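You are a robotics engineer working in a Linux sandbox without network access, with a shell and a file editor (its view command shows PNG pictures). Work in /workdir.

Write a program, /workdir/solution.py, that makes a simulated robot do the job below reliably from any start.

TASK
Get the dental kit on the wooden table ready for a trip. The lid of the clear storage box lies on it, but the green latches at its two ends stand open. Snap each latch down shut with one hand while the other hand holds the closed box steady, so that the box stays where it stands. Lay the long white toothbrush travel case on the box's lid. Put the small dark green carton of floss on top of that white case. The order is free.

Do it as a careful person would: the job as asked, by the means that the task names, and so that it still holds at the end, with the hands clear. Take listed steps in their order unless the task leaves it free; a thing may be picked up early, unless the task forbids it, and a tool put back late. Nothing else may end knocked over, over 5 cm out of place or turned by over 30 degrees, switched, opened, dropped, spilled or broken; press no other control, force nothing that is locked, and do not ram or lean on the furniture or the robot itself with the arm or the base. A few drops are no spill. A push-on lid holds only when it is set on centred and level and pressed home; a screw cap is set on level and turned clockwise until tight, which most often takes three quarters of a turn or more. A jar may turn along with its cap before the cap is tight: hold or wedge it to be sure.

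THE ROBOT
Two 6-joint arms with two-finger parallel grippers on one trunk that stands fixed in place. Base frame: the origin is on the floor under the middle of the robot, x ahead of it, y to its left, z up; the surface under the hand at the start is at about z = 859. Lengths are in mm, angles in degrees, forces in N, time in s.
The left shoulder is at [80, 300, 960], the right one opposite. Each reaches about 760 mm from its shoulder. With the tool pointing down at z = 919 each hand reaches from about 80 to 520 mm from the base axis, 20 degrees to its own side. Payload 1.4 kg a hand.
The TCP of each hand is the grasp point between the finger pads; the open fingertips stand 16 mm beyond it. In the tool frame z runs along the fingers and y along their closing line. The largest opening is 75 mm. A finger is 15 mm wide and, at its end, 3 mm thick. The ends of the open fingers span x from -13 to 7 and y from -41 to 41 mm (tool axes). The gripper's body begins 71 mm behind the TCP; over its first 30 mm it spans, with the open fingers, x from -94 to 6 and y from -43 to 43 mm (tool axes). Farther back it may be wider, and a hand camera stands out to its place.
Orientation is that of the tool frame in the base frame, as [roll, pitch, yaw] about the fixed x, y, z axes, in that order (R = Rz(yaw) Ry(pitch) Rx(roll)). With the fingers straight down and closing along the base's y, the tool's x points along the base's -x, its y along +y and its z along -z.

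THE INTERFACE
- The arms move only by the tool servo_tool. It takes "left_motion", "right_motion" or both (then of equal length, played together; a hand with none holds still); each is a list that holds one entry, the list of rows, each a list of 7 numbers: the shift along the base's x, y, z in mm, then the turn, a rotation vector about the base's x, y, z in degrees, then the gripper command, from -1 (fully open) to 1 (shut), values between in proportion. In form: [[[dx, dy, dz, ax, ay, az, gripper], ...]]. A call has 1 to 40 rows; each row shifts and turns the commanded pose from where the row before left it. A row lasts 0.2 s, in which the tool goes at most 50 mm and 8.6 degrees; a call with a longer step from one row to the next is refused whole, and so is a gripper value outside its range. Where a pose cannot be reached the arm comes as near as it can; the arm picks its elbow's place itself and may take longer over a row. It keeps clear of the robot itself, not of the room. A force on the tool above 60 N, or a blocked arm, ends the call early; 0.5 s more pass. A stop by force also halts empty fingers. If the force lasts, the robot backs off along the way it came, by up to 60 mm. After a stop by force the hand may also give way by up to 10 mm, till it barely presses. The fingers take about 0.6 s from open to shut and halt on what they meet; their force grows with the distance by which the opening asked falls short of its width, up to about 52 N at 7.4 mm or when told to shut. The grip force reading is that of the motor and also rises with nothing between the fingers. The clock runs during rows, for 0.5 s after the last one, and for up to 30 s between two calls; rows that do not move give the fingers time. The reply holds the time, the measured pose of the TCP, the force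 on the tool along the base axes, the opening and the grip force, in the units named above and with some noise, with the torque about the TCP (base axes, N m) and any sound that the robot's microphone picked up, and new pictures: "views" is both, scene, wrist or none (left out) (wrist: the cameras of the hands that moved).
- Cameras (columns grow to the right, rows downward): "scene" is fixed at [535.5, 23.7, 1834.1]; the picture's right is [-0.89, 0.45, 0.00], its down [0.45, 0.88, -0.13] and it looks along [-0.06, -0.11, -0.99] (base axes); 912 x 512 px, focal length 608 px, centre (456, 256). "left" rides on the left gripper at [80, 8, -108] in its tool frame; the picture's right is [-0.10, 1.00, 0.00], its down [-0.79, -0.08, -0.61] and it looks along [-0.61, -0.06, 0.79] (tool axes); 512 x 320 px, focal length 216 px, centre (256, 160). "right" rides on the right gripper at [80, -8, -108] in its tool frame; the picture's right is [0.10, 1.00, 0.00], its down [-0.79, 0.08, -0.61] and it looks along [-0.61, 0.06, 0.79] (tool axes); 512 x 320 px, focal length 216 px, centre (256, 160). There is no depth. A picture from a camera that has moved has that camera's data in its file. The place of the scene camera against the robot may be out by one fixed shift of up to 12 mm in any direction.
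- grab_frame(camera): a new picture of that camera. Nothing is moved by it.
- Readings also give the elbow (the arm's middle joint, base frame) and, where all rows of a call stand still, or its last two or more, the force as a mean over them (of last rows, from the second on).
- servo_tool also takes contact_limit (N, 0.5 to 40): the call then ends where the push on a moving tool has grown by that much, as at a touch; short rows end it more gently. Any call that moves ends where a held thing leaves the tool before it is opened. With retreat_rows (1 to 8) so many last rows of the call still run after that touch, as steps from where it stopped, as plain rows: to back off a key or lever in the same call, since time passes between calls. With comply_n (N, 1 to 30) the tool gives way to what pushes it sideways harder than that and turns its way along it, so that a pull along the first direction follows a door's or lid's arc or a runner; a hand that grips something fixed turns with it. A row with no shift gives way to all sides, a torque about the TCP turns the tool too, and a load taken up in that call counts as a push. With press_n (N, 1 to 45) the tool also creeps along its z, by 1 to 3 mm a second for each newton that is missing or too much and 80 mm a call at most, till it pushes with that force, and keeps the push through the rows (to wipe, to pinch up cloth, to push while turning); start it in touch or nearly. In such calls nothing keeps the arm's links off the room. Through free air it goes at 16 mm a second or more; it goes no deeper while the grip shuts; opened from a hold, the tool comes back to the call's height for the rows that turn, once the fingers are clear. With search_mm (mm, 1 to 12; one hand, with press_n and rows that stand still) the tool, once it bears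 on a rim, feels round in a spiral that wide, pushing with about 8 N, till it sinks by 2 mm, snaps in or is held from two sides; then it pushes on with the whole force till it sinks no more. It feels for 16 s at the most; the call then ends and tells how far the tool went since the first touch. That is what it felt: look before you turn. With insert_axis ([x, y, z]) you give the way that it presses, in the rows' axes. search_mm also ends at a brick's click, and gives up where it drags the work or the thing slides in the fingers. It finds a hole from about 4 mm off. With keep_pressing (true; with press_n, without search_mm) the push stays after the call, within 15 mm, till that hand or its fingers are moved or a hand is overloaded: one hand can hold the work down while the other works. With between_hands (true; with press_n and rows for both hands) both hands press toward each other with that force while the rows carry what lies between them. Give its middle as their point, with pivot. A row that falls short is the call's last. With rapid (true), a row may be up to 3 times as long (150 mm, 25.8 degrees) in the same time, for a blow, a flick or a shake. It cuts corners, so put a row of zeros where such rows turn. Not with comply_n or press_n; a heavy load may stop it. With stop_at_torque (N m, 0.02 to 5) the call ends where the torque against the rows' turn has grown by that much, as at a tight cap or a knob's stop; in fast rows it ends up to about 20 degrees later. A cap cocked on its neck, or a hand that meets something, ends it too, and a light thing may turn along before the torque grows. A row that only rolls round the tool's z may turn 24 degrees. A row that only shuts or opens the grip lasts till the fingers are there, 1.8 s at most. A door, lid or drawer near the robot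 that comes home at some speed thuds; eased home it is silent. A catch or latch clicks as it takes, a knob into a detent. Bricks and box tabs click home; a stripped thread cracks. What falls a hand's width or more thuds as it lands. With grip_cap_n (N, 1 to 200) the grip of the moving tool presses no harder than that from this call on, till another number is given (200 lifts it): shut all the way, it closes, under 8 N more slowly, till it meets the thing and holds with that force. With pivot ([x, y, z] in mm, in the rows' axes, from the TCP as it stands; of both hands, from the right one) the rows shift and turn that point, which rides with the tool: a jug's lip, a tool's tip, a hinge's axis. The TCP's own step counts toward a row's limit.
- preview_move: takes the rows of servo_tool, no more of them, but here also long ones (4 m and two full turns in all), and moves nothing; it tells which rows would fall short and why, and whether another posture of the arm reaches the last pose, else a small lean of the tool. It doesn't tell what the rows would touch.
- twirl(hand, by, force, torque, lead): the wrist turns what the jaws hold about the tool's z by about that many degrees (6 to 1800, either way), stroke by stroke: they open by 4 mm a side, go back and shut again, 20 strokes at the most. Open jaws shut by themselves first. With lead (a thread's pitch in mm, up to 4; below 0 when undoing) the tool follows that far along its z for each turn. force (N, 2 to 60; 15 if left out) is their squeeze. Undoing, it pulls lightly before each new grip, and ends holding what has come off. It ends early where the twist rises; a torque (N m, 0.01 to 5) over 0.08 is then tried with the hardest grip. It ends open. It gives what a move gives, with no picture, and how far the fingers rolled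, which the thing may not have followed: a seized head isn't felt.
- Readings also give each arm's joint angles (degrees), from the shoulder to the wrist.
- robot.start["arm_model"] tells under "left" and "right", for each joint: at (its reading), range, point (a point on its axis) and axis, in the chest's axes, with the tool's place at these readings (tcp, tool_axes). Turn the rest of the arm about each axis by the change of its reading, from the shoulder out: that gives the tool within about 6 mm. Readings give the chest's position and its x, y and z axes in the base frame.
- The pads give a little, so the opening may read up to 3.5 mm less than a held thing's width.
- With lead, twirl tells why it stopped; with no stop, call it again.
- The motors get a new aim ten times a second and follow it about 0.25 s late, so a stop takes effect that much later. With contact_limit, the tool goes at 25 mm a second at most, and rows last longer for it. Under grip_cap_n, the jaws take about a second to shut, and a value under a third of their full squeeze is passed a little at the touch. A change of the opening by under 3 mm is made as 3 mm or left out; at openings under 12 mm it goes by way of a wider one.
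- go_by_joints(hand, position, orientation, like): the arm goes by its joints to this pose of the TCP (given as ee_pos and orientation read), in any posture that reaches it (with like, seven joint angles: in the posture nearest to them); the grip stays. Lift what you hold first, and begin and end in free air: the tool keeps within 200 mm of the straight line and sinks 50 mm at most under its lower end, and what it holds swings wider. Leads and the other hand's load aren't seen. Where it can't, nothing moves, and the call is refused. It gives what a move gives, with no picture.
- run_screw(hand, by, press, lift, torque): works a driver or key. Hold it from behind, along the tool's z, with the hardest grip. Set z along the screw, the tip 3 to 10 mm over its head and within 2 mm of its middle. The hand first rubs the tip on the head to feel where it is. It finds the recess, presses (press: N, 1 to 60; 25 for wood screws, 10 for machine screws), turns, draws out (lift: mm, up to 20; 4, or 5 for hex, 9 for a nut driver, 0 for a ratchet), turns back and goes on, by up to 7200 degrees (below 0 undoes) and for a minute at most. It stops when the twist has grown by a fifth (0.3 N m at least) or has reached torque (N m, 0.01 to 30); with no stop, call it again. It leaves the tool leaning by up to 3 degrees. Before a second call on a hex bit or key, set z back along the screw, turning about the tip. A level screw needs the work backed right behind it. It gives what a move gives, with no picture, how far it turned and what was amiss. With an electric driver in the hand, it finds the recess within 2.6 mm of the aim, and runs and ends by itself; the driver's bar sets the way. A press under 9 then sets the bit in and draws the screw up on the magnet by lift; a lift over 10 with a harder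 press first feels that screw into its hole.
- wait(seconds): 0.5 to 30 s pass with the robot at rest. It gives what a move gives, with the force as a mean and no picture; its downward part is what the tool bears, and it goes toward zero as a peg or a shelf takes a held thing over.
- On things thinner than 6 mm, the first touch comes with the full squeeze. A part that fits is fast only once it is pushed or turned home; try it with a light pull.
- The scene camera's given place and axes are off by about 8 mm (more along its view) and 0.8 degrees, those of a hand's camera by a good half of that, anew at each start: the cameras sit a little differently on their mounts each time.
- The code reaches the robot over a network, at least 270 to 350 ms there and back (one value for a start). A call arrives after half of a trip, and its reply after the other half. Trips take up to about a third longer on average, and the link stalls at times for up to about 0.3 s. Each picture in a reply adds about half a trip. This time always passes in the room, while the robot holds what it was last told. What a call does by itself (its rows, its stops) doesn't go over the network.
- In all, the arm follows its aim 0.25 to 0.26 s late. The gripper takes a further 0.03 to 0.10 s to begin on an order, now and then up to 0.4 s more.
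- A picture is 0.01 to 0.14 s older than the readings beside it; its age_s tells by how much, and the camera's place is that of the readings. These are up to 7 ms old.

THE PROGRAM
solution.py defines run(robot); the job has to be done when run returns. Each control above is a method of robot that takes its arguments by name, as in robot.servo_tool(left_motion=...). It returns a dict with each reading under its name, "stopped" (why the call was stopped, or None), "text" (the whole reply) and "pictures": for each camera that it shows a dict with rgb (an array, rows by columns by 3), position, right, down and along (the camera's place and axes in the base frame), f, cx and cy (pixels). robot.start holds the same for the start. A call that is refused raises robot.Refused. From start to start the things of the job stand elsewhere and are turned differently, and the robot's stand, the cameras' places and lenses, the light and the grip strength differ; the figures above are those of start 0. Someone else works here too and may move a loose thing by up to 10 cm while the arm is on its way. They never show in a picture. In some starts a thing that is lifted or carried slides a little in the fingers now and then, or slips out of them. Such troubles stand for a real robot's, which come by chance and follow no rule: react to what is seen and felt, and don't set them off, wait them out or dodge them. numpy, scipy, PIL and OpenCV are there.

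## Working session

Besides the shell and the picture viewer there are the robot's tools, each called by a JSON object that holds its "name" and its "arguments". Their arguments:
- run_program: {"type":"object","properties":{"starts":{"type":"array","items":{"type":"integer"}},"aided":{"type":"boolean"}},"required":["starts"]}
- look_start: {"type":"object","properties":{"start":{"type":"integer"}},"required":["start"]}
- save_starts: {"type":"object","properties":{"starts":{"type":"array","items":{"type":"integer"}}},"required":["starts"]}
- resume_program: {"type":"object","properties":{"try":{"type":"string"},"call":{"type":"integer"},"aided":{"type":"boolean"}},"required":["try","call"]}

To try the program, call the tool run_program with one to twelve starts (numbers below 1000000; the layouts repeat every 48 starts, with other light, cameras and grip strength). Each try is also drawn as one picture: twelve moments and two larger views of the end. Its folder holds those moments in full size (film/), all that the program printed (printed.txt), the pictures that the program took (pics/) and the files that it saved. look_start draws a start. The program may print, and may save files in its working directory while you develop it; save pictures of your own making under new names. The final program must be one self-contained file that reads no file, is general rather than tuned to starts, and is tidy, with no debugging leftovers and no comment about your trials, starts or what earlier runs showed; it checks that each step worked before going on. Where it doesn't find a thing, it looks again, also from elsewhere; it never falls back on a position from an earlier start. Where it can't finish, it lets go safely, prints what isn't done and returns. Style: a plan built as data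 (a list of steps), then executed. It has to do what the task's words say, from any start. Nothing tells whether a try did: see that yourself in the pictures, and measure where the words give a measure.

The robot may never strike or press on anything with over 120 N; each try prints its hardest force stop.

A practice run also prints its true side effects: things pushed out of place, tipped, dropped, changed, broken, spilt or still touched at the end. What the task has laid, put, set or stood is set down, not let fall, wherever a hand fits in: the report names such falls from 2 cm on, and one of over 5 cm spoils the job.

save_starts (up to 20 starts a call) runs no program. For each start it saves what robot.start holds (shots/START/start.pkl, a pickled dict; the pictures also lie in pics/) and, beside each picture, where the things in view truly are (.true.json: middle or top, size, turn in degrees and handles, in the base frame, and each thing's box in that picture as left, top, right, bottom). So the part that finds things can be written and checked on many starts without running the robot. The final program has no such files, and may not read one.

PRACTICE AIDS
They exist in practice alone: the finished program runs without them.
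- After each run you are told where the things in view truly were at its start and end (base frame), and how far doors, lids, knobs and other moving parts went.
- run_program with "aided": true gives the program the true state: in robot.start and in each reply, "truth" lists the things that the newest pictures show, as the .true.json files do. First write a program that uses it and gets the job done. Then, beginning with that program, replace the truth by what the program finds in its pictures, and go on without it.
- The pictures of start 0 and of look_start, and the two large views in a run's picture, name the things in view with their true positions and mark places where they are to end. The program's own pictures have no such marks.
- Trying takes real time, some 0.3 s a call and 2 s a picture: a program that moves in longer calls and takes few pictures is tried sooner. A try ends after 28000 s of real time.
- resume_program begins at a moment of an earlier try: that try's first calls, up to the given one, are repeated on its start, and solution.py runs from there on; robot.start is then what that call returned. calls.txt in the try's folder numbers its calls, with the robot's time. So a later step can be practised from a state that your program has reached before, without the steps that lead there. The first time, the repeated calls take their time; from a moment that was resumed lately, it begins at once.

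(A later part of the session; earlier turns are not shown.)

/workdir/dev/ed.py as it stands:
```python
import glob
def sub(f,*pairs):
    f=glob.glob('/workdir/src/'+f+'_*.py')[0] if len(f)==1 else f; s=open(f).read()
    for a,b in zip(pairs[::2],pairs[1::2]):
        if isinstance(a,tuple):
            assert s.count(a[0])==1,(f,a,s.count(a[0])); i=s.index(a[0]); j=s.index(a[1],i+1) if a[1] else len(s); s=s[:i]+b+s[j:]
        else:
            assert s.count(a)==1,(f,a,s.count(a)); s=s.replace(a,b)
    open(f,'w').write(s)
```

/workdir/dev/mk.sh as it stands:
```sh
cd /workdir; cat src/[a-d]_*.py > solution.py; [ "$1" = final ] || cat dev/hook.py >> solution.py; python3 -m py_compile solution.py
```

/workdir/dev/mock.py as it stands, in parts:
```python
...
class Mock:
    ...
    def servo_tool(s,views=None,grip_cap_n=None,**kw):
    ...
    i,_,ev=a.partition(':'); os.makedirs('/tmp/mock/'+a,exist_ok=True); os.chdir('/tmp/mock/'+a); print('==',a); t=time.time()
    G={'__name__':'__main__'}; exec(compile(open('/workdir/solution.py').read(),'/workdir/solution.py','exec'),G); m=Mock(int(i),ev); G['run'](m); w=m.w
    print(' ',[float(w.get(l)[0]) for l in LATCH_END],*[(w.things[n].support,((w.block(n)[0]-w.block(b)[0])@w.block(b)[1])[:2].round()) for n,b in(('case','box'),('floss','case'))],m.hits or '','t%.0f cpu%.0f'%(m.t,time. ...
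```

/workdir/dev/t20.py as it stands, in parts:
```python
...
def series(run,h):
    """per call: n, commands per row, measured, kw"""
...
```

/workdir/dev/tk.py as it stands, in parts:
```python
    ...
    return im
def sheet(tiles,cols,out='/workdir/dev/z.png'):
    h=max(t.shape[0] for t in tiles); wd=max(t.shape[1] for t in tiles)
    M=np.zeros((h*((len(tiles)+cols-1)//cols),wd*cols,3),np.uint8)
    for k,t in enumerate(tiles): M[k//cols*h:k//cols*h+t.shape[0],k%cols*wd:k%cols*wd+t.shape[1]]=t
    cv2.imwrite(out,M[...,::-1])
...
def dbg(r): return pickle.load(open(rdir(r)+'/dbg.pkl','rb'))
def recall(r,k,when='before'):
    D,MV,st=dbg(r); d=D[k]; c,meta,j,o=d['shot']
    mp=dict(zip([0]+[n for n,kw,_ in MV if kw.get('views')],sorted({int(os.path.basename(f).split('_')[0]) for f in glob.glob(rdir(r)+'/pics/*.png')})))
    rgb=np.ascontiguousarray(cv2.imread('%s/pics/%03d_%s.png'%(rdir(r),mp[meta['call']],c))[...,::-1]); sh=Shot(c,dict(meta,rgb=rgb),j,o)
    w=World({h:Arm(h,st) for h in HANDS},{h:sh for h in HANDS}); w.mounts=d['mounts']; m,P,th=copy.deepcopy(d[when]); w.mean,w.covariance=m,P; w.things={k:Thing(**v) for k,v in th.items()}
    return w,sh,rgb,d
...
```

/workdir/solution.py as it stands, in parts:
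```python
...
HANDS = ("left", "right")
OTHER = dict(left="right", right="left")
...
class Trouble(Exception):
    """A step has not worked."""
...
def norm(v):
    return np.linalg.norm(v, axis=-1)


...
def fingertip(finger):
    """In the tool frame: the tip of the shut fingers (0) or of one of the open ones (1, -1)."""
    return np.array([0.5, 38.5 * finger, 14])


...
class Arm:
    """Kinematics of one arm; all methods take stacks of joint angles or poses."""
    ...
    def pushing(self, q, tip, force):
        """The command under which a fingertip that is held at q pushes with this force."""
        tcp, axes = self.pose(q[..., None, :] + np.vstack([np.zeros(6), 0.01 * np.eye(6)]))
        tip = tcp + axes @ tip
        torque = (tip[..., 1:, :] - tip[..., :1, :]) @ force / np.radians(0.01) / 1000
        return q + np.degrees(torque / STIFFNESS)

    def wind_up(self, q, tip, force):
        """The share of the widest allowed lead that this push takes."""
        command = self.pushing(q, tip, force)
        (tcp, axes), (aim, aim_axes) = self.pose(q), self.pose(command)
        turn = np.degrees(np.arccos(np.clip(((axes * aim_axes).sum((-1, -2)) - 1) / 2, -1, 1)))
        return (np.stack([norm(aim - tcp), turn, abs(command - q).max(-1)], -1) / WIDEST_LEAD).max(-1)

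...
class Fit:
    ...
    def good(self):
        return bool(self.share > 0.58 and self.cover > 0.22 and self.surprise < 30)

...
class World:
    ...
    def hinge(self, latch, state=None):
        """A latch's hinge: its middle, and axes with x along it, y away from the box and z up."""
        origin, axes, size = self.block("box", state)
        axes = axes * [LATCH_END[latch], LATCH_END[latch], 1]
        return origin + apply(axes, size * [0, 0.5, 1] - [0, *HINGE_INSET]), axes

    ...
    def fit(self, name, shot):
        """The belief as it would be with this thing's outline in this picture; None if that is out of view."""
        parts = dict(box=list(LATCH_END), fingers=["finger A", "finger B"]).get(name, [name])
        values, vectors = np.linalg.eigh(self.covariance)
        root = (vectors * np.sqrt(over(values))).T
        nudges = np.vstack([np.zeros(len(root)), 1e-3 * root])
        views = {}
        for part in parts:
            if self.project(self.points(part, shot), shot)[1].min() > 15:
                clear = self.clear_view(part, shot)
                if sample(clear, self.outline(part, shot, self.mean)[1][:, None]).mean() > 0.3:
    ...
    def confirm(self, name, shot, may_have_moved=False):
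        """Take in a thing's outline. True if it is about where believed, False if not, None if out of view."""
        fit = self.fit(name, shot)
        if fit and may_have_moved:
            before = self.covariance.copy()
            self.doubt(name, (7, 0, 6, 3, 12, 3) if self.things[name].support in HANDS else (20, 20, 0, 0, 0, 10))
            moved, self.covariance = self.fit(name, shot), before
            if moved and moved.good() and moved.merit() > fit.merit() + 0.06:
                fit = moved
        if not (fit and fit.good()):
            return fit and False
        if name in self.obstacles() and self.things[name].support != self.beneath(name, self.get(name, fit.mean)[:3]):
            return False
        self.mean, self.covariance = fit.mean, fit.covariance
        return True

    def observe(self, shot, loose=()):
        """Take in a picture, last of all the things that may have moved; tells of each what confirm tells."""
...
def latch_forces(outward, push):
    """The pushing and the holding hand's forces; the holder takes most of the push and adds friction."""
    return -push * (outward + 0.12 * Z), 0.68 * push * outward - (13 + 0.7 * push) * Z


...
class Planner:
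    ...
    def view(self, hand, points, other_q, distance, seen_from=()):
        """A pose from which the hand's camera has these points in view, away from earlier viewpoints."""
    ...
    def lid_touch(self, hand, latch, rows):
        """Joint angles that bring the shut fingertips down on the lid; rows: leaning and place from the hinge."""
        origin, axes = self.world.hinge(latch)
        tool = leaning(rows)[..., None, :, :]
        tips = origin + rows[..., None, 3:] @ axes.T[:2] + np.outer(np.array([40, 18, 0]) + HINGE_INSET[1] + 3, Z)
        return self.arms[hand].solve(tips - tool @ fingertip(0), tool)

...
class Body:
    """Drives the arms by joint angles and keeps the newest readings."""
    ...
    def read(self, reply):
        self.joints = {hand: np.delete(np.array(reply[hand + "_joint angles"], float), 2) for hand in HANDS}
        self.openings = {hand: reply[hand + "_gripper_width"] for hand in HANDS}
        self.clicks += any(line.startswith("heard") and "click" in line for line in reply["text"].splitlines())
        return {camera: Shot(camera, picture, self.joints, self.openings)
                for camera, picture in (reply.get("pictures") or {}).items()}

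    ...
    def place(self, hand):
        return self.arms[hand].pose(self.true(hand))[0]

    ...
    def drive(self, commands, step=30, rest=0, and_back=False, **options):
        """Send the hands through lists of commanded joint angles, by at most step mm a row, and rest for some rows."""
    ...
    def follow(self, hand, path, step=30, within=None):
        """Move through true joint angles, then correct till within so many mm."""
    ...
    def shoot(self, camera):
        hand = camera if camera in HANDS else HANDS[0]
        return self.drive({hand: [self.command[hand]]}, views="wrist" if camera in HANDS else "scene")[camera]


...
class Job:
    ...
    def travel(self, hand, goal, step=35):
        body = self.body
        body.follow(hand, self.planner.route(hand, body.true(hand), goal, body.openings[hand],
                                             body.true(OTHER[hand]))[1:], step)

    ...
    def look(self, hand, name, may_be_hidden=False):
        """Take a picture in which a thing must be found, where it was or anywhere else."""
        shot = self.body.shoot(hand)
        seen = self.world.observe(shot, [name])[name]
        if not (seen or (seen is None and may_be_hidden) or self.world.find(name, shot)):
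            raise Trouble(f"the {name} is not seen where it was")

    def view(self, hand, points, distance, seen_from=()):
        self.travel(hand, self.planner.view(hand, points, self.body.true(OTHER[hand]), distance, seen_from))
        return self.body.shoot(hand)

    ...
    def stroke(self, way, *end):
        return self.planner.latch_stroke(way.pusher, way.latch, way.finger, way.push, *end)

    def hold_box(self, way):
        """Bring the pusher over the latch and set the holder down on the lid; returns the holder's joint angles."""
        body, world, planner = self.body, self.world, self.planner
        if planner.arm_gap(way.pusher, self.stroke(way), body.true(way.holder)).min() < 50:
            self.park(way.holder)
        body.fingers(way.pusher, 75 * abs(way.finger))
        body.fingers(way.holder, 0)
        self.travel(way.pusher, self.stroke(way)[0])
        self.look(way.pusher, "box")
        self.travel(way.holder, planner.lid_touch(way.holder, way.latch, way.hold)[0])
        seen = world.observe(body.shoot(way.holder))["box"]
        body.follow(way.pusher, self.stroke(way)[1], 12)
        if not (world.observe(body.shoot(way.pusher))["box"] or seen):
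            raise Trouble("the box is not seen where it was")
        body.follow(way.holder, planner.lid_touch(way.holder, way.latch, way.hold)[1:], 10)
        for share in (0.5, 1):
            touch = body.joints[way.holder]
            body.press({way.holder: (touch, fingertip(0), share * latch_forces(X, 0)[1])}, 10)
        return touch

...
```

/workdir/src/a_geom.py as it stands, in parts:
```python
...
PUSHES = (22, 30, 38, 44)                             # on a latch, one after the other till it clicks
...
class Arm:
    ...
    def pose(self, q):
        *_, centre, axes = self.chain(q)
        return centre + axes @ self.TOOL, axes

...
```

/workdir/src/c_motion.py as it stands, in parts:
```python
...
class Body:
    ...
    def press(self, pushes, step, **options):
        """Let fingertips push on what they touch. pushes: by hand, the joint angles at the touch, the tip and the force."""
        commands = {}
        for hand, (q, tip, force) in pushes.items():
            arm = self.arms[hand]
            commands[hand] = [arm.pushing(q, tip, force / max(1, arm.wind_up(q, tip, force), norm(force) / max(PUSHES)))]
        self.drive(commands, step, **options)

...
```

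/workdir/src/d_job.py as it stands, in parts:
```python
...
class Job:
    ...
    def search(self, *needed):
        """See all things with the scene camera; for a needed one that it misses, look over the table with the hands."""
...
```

```bash
cd /workdir/dev && cat > /tmp/e.py <<'E'
import sys; sys.path.insert(0,'/workdir/dev')
from ed import sub
sub('b','''        fit = self.fit(name, shot)
        if fit and may_have_moved:''','''        fit = self.fit(name, shot)
        if fit and fit.share < 0.72 and shot.camera in HANDS:
            others = (self.fit(name, shot, offset) for offset in ((5, 0), (-5, 0), (0, 5), (0, -5)))
            fit = next((other for other in others if other and other.good() and other.share > 0.78), fit)
        if fit and may_have_moved:''',
'''        """The belief as it would be with this thing's outline in this picture; None if that is out of view."""''',
'''        """The belief as it would be with this thing's outline in this picture; None if that is out of view.
        The search for the outline starts offset pixels beside its likeliest place."""''')
sub('d',('        self.look(way.pusher, "box")','        body.follow(way.holder, planner.lid_touch(way.holder, way.latch, way.hold)[1:], 10)'),
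'''        seen = [world.observe(body.shoot(way.pusher), ["box"])["box"]]
        self.travel(way.holder, planner.lid_touch(way.holder, way.latch, way.hold)[0])
        for hand in (way.holder, way.pusher):
            if hand == way.pusher:
                body.follow(hand, self.stroke(way)[1], 12)
            seen.append(world.observe(body.shoot(hand))["box"])
            if not any(seen[-2:]):
                raise Trouble("the box is not seen where it was")
''')
E
python3 /tmp/e.py; cat > x1.py <<'E'
"""write a solution.py that replays pulses of a run, stopping at their peak for readings and pictures"""
from tk import *
D,MV,st=dbg(sys.argv[1]); calls=[kw for n,kw,r in MV if n in map(int,sys.argv[2:])]
open('/workdir/solution.py','w').write('''CALLS=%r
def run(robot):
    def say(t,r): print(t,repr({k:r[k] for k in r if k.endswith(('angles','_force','torque','ee_pos')) and 'grasp' not in k}),r['stopped'],'click' in r['text'],[l for l in r['text'].split('\\n') if 'reach' in l or 'itself' in l])
    say('start',robot.start)
    for kw in CALLS:
        n=len(kw['left_motion'][0]); k=n//2+2
        r=robot.servo_tool(**{h:[m[0][:k]] for h,m in kw.items()},views='both'); say('peak',r)
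        if r['stopped']: return
        say('back',robot.servo_tool(**{h:[m[0][k:]] for h,m in kw.items()},views='wrist'))
'''%calls)
E
python3 x1.py 018:22 50 51; sed -n 48,53p ../runs/018_start22/calls.txt | cut -c1-150
```

```text
48 120.7 s servo_tool
49 123.0 s servo_tool
50 127.4 s servo_tool
51 132.8 s servo_tool
52 138.4 s servo_tool
53 139.9 s servo_tool
```

{"name": "resume_program", "arguments": {"try": "018_start22", "call": 49, "aided": true}}

```text
start 22: the program ran to its end; ended at 136 s after 4 calls; force stops 0; side effects: kit box/cap is still touched; kit latch back is still touched; picture: runs/019_start22/film.png
truly, at the start (base frame, mm): clear storage box middle [477.0, 28.0, 893.0], turned 138.0 degrees; clear box front latch middle [575.0, 131.0, 940.0], turned to 90.0 degrees (shut 0.0, open 90.0); clear box back latch middle [387.0, -81.0, 940.0], turned to 90.0 degrees (shut 0.0, open 90.0); toothbrush travel case middle [563.0, -169.0, 875.0], turned -78.0 degrees; clear box lid middle [477.0, 28.0, 934.0], turned 138.0 degrees; mint floss pack middle [437.0, 220.0, 868.0], turned 65.0 degrees; throat lozenges pack middle [617.0, 236.0, 878.0], turned -178.0 degrees; whitening strips box middle [513.0, 91.0, 877.0], turned 138.0 degrees; floss picks box middle [451.0, -2.0, 877.0], turned 138.0 degrees; toothbrush middle [492.0, -1.0, 901.0], turned 138.0 degrees; guest towel middle [642.0, -502.0, 859.0], its own corners [[379.0, -356.0, 859.0], [385.0, -647.0, 862.0], [887.0, -641.0, 859.0], [881.0, -350.0, 860.0]], 100% lying open; cotton scarf middle [599.0, 546.0, 859.0], its own corners [[335.0, 790.0, 859.0], [362.0, 294.0, 861.0], [861.0, 307.0, 859.0], [835.0, 803.0, 859.0]], 100% lying open; battery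 tester button middle [764.0, -210.0, 878.0], slid to -0.0 (shut 0.0, open 2.0); rechargeable battery middle [742.0, 109.0, 869.0], turned -92.0 degrees; battery tester middle [780.0, -197.0, 869.0], turned -96.0 degrees; rechargeable battery middle [744.0, 78.0, 869.0], turned -88.0 degrees
truly, at the end (base frame, mm): clear storage box middle [477.0, 30.0, 893.0], turned 139.0 degrees; clear box back latch middle [391.0, -75.0, 923.0], turned to 10.0 degrees (shut 0.0, open 90.0); toothbrush travel case middle [563.0, -169.0, 875.0], turned -78.0 degrees; clear box lid middle [477.0, 30.0, 934.0], turned 139.0 degrees; mint floss pack middle [437.0, 220.0, 868.0], turned 65.0 degrees; toothbrush middle [491.0, 1.0, 901.0], turned 139.0 degrees; whitening strips box middle [512.0, 92.0, 877.0], turned 139.0 degrees; floss picks box middle [450.0, 0.0, 877.0], turned 139.0 degrees; throat lozenges pack middle [617.0, 236.0, 878.0], turned -178.0 degrees; rechargeable battery middle [744.0, 78.0, 869.0], turned -88.0 degrees; rechargeable battery middle [745.0, 47.0, 869.0], turned -84.0 degrees; rechargeable battery middle [742.0, 109.0, 869.0], turned -92.0 degrees; battery dish middle [745.0, 31.0, 867.0], turned -88.0 degrees; rechargeable battery middle [746.0, 16.0, 869.0], turned -92.0 degrees; rechargeable battery middle [747.0, -15.0, 869.0], turned -88.0 degrees; rechargeable battery middle [748.0, -46.0, 869.0], turned -84.0 degrees
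truly, parts that move: clear box front latch turns from 0 (shut) to 90 (open) degrees: 90 at the start, -0 to 90 on the way, -0 at the end; clear box back latch turns from 0 (shut) to 90 (open) degrees: 90 at the start, 7 to 90 on the way, 10 at the end; battery tester button slides from 0 (shut) to 2 (open) mm: -0 at the start, -0 to -0 on the way, -0 at the end
start {'left_ee_pos': [504.6, 46.2, 964.2], 'left_force': [-1.2, -0.2, 11.2], 'left_torque': [0.15, 0.06, 0.03], 'left_joint angles': [20.9, 43.0, 0.0, 53.8, 66.3, 77.0, 75.3], 'right_ee_pos': [381.7, -87.6, 916.1], 'right_force': [-3.6, -3.7, -0.4], 'right_torque': [-0.04, 0.11, 0.04], 'right_joint angles': [15.6, 4.4, 0.0, 137.3, 2.7, 60.3, 110.6]} None False []
peak {'left_ee_pos': [497.1, 37.9, 957.6], 'left_force': [11.2, 8.1, 25.7], 'left_torque': [0.21, -0.15, -0.01], 'left_joint angles': [21.8, 43.5, 0.0, 54.3, 66.4, 76.2, 75.2], 'right_ee_pos': [385.3, -85.4, 915.9], 'right_force': [-11.3, -13.4, 1.3], 'right_torque': [-0.13, 0.17, 0.11], 'right_joint angles': [16.1, 4.7, 0.0, 137.2, 1.4, 61.2, 110.9]} None False []
back {'left_ee_pos': [504.3, 46.6, 964.1], 'left_force': [-7.8, 3.4, 8.8], 'left_torque': [-0.02, 0.07, -0.02], 'left_joint angles': [20.9, 43.0, 0.0, 53.7, 66.4, 77.2, 75.1], 'right_ee_pos': [383.3, -85.7, 914.5], 'right_force': [1.9, -2.0, -2.0], 'right_torque': [-0.02, -0.05, 0.12], 'right_joint angles': [16.1, 4.6, 0.0, 137.4, 2.0, 61.3, 110.9]} None False []
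peak {'left_ee_pos': [495.1, 35.9, 952.8], 'left_force': [14.4, 10.5, 29.8], 'left_torque': [0.2, -0.31, 0.06], 'left_joint angles': [22.1, 44.1, 0.0, 54.3, 66.5, 76.1, 75.1], 'right_ee_pos': [386.9, -84.3, 915.6], 'right_force': [-14.8, -16.4, 0.2], 'right_torque': [-0.13, 0.2, 0.1], 'right_joint angles': [16.3, 5.0, 0.0, 137.1, 0.7, 61.6, 111.0]} None False []
back {'left_ee_pos': [503.4, 46.6, 964.1], 'left_force': [-5.9, 2.2, 8.6], 'left_torque': [0.06, 0.07, -0.08], 'left_joint angles': [21.0, 42.6, 0.0, 54.4, 65.9, 77.4, 75.0], 'right_ee_pos': [384.1, -85.7, 913.6], 'right_force': [-1.3, -0.3, -1.9], 'right_torque': [0.06, -0.12, 0.04], 'right_joint angles': [16.1, 5.0, 0.0, 137.1, 2.0, 61.3, 110.8]} None False []
```

```bash
cd /workdir/dev && cat t20.py | head -30; cat > t31.py <<'E'
from t20 import *
import ast,re
P=[ast.literal_eval(re.search(r'\{.*\}',l).group()) for l in open('/workdir/runs/019_start22/printed.txt') if l.startswith('peak')]
for h in HANDS:
    arm,S=series('018:22',h)
    for (n,C,q,kw,r),p in zip([s for s in S if s[0] in(50,51)],P):
        q=np.delete(p[h+'_joint angles'],2); c=C[len(C)//2]; tcp,ax=arm.pose(q+np.vstack([np.zeros(6),.01*np.eye(6)]))
        Jv=(tcp[1:]-tcp[0])/np.radians(.01)/1000; Jw=Rotation.from_matrix(ax[1:]@ax[0].T).as_rotvec()/np.radians(.01)
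        tau=-(Jv@p[h+'_force']+Jw@p[h+'_torque']); print(h,n,'lead',c-q,'tau',tau.round(2),'K',tau/np.radians(c-q),'cmd',c)
print(arm.low,arm.high)
E
python3 t31.py; ls ../runs/019_start22/pics; cd ../runs/019_start22/pics; python3 -c "
import cv2,glob,numpy as np
f=sorted(glob.glob('*right.png')); print(f); cv2.imwrite('/workdir/dev/z.png',np.hstack([cv2.resize(cv2.imread(x)[40:220,156:356],None,fx=2,fy=2,interpolation=cv2.INTER_CUBIC) for x in f[-4:]]))"
```

```text
from tk import *
def series(run,h):
    """per call: n, commands per row, measured, kw"""
    D,MV,st=dbg(run); arm=Arm(h,st); J=lambda r:np.delete(np.array(r[h+'_joint angles']),2); p,R=arm.pose(J(st)); out=[]
    for n,kw,r in MV:
        C=[]
        if kw.get('hand')==h: p,R=np.array(kw['position']),Rotation.from_euler('xyz',kw['orientation'],degrees=True).as_matrix(); C=[arm.solve(p,R)]
        for row in np.array(kw.get(h+'_motion',[[]])[0]): p=p+row[:3]; R=spin(row[3:6])@R; C.append(arm.solve(p,R))
        if C: out.append((n,np.array(C),J(r),kw,r))
        if r['stopped'] and C: p,R=arm.pose(J(r))
    return arm,out
if __name__=='__main__':
    arm,S=series(*sys.argv[1:3]); q0=c0=0
    for n,C,q,kw,r in S:
        if int(sys.argv[3])<=n<=int(sys.argv[4]): print(n,'%2d'%len(C),*['%5.1f/%4.1f'%x for x in zip(q-q0,C[-1]-q)],sep=' |')
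        q0=q
left 50 lead [ 4.5  9.2  6.5 16.6 -0.5 -2.6] tau [ 6.5 12.5  9.2  3.  -0.2 -0.4] K [81.6 77.6 81.5 10.3 18.5  9.6] cmd [26.3 52.7 60.8 83.  75.7 72.6]
left 51 lead [ 6.2 10.6  8.  21.  -3.  -3.2] tau [ 8.4 14.7 11.   3.7 -0.5 -0.6] K [77.7 79.2 78.3 10.1  8.8 10. ] cmd [28.3 54.7 62.3 87.5 73.1 71.9]
right 50 lead [  1.1  -0.3  -3.5 -13.8  -1.1   2.5] tau [ 1.8 -0.4 -4.2 -2.2 -0.1  0.4] K [97.6 61.8 70.2  9.3  4.9  9.2] cmd [ 17.2   4.4 133.7 -12.4  60.1 113.4]
right 51 lead [  1.4  -0.7  -4.7 -18.5  -1.5   3.5] tau [ 2.1 -1.  -5.9 -3.  -0.1  0.5] K [82.6 84.3 73.1  9.4  5.1  8.8] cmd [ 17.7   4.3 132.4 -17.8  60.1 114.5]
[-148.   -88.    21.8  -88.     2.  -118. ] [173. 118. 175.  88. 178. 118.]
069_left.json
069_left.png
069_right.json
069_right.png
069_scene.json
069_scene.png
070_left.json
070_left.png
070_right.json
070_right.png
071_left.json
071_left.png
071_right.json
071_right.png
071_scene.json
071_scene.png
072_left.json
072_left.png
072_right.json
072_right.png
['069_right.png', '070_right.png', '071_right.png', '072_right.png']
```

View /workdir/dev/z.png

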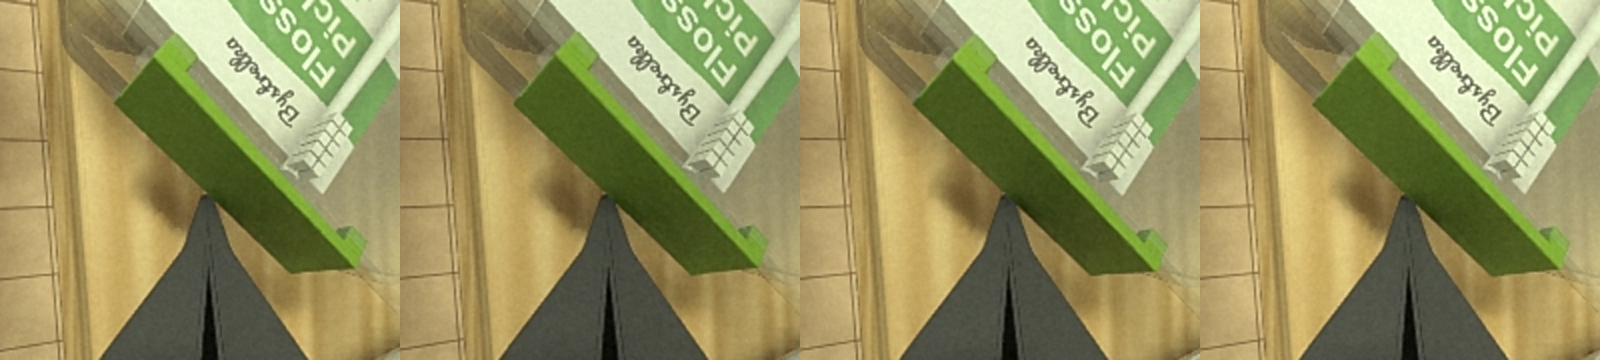

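```bash
cd /workdir/dev && cat > x2.py <<'E'
"""x2.py RUN CALL latch pusher finger PULSES: solution.py that pulses from that moment"""
from t20 import *
run,call,latch,pusher,finger,pulses=sys.argv[1:]; call=int(call); D,MV,st=dbg(run)
cmd={h:[s for s in series(run,h)[1] if s[0]<=call][-1][1][-1].tolist() for h in HANDS}
w=recall(run,max(i for i,d in enumerate(D) if d['shot'][1]['call']<=call),'after')[0]
src=''.join(open(f).read() for f in sorted(glob.glob('/workdir/src/[a-c]_*.py')))
open('/workdir/solution.py','w').write(src+'''
def run(robot):
    st=%r; b=Body.__new__(Body); b.robot,b.clicks=robot,0; b.arms={h:Arm(h,st) for h in HANDS}; b.read(dict(robot.start,pictures={})); b.adrift=set(); b.clicks=0
    b.command={h:np.array(q) for h,q in %r.items()}; p,f,out=%r,%d,np.array(%r); g=OTHER[p]; b.aim={p:75*abs(f),g:0}; q=dict(b.joints)
    for F,step,rest in %s:
        a,c=latch_forces(out,F); c=c/max(1,norm(c)/50,b.arms[g].wind_up(q[g],fingertip(0),c)); u=b.arms[p].pushing(q[p],fingertip(f),a)
        try: b.drive({p:[u],g:[b.arms[g].pushing(q[g],fingertip(0),c)]},step,rest,True)
        except Trouble as e: print(F,e); break
        print((F,rest),'lead %%.0f'%%abs(u-q[p]).max(),'clicks',b.clicks,end=' | ')
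'''%({k:st[k] for k in('arm_model','chest position')},cmd,pusher,int(finger),w.hinge('latch '+latch)[1][:,1].tolist(),pulses))
E
python3 x2.py 018:22 49 B right 0 "[(F,45,0) for F in (22,30,32,34,36,38,40,42,46,50,53,56,60,64)]"
```

```text
(no output)
```

{"name": "resume_program", "arguments": {"try": "018_start22", "call": 49, "aided": true}}

```text
start 22: the program ran to its end; ended at 159 s after 12 calls; force stops 0; side effects: kit box/cap is still touched; kit latch back is still touched; picture: runs/020_start22/film.png
truly, at the start (base frame, mm): clear storage box middle [477.0, 28.0, 893.0], turned 138.0 degrees; clear box front latch middle [575.0, 131.0, 940.0], turned to 90.0 degrees (shut 0.0, open 90.0); clear box back latch middle [387.0, -81.0, 940.0], turned to 90.0 degrees (shut 0.0, open 90.0); toothbrush travel case middle [563.0, -169.0, 875.0], turned -78.0 degrees; clear box lid middle [477.0, 28.0, 934.0], turned 138.0 degrees; mint floss pack middle [437.0, 220.0, 868.0], turned 65.0 degrees; throat lozenges pack middle [617.0, 236.0, 878.0], turned -178.0 degrees; whitening strips box middle [513.0, 91.0, 877.0], turned 138.0 degrees; floss picks box middle [451.0, -2.0, 877.0], turned 138.0 degrees; toothbrush middle [492.0, -1.0, 901.0], turned 138.0 degrees; guest towel middle [642.0, -502.0, 859.0], its own corners [[379.0, -356.0, 859.0], [385.0, -647.0, 862.0], [887.0, -641.0, 859.0], [881.0, -350.0, 860.0]], 100% lying open; cotton scarf middle [599.0, 546.0, 859.0], its own corners [[335.0, 790.0, 859.0], [362.0, 294.0, 861.0], [861.0, 307.0, 859.0], [835.0, 803.0, 859.0]], 100% lying open; battery tester button middle [764.0, -210.0, 878.0], slid to -0.0 (shut 0.0, open 2.0); rechargeable battery middle [742.0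, 109.0, 869.0], turned -92.0 degrees; battery tester middle [780.0, -197.0, 869.0], turned -96.0 degrees; rechargeable battery middle [744.0, 78.0, 869.0], turned -88.0 degrees
truly, at the end (base frame, mm): clear storage box middle [480.0, 28.0, 893.0], turned 139.0 degrees; clear box back latch middle [395.0, -75.0, 921.0], turned to -0.0 degrees (shut 0.0, open 90.0); toothbrush travel case middle [563.0, -169.0, 875.0], turned -78.0 degrees; clear box lid middle [480.0, 28.0, 934.0], turned 139.0 degrees; mint floss pack middle [437.0, 220.0, 868.0], turned 65.0 degrees; toothbrush middle [494.0, -1.0, 901.0], turned 139.0 degrees; whitening strips box middle [515.0, 90.0, 877.0], turned 139.0 degrees; floss picks box middle [453.0, -2.0, 877.0], turned 139.0 degrees; throat lozenges pack middle [617.0, 236.0, 878.0], turned -178.0 degrees; rechargeable battery middle [745.0, 47.0, 869.0], turned -84.0 degrees; rechargeable battery middle [744.0, 78.0, 869.0], turned -88.0 degrees; battery dish middle [745.0, 31.0, 867.0], turned -88.0 degrees; rechargeable battery middle [746.0, 16.0, 869.0], turned -92.0 degrees; rechargeable battery middle [742.0, 109.0, 869.0], turned -92.0 degrees; rechargeable battery middle [747.0, -15.0, 869.0], turned -88.0 degrees; rechargeable battery middle [748.0, -46.0, 869.0], turned -84.0 degrees
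truly, parts that move: clear box front latch turns from 0 (shut) to 90 (open) degrees: 90 at the start, 90 to 90 on the way, 90 at the end; clear box back latch turns from 0 (shut) to 90 (open) degrees: 90 at the start, 0 to 90 on the way, -0 at the end; battery tester button slides from 0 (shut) to 2 (open) mm: -0 at the start, -0 to -0 on the way, -0 at the end
(22, 0) lead 15 clicks 0 | (30, 0) lead 21 clicks 0 | (32, 0) lead 22 clicks 0 | (34, 0) lead 23 clicks 0 | (36, 0) lead 25 clicks 0 | (38, 0) lead 26 clicks 0 | (40, 0) lead 27 clicks 0 | (42, 0) lead 29 clicks 1 | (46, 0) lead 31 clicks 1 | (50, 0) lead 34 clicks 1 | (53, 0) lead 36 clicks 1 | 56 a move ended early (stopped in row 8 (right hand): the arm was blocked; the commanded pose is now the measured one)
```

```bash
cd /workdir/dev && cat > /tmp/e.py <<'E'
import sys; sys.path.insert(0,'/workdir/dev')
from ed import sub
sub('a','PUSHES = (22, 30, 38, 44) ','PUSHES = (25, 34, 42, 50) ')
sub('c','''        for hand in sorted(self.adrift & set(commands)):''','''        for hand in sorted(self.adrift):''',
('    def press(self','    def fingers'),
'''    def press(self, pushes, step, utmost=None, **options):
        """Let fingertips push on what they touch. pushes: by hand, the joint angles at the touch, the tip and
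        the force. The hand named by utmost may be led so far that the robot itself ends the push."""
        commands = {}
        for hand, (q, tip, force) in pushes.items():
            arm = self.arms[hand]
            excess = max(1, arm.wind_up(q, tip, force) / (1.35 if hand == utmost else 1), norm(force) / max(PUSHES))
            commands[hand] = [arm.pushing(q, tip, force / excess)]
        self.drive(commands, step, **options)

''')
sub('d','''                           17, rest=4, and_back=True)''','''                           17, utmost=strength == max(PUSHES) and way.pusher, rest=4, and_back=True)''')
E
python3 /tmp/e.py; sh mk.sh; (python3 mock.py 8:n 12:ms > /tmp/a.txt & python3 mock.py 20:bs 5:mst > /tmp/b.txt; wait); cat /tmp/a.txt /tmp/b.txt
```

```text
== 8:n
  | [0.0, 0.0] | ('box', array([ 6., -9.])) | ('case', array([ 3., -3.])) |  | t302 cpu38 | the latch has not clicked #37
== 12:ms
  move floss [-39.7 -16.7   0. ]
  slip case table
  | [0.0, 0.0] | ('box', array([1., 1.])) | ('case', array([ 1., -1.])) |  | t264 cpu35 | the case is not squarely between the fingers #76
== 20:bs
  block ['shut_latch'] None
  slip case table
  | [0.0, 0.0] | ('box', array([-1.,  3.])) | ('case', array([-1.,  5.])) |  | t293 cpu36 | a move ended early (blocked) #40 | the case is not squarely between the fingers #85
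== 5:mst
  move floss [-56.   33.4   0. ]
  slip case table
  | [0.0, 0.0] | ('box', array([ 5., -4.])) | ('case', array([ 0., -3.])) | {('r', 'case', 'rise')} | t265 cpu33 | the case is not squarely between the fingers #74
```

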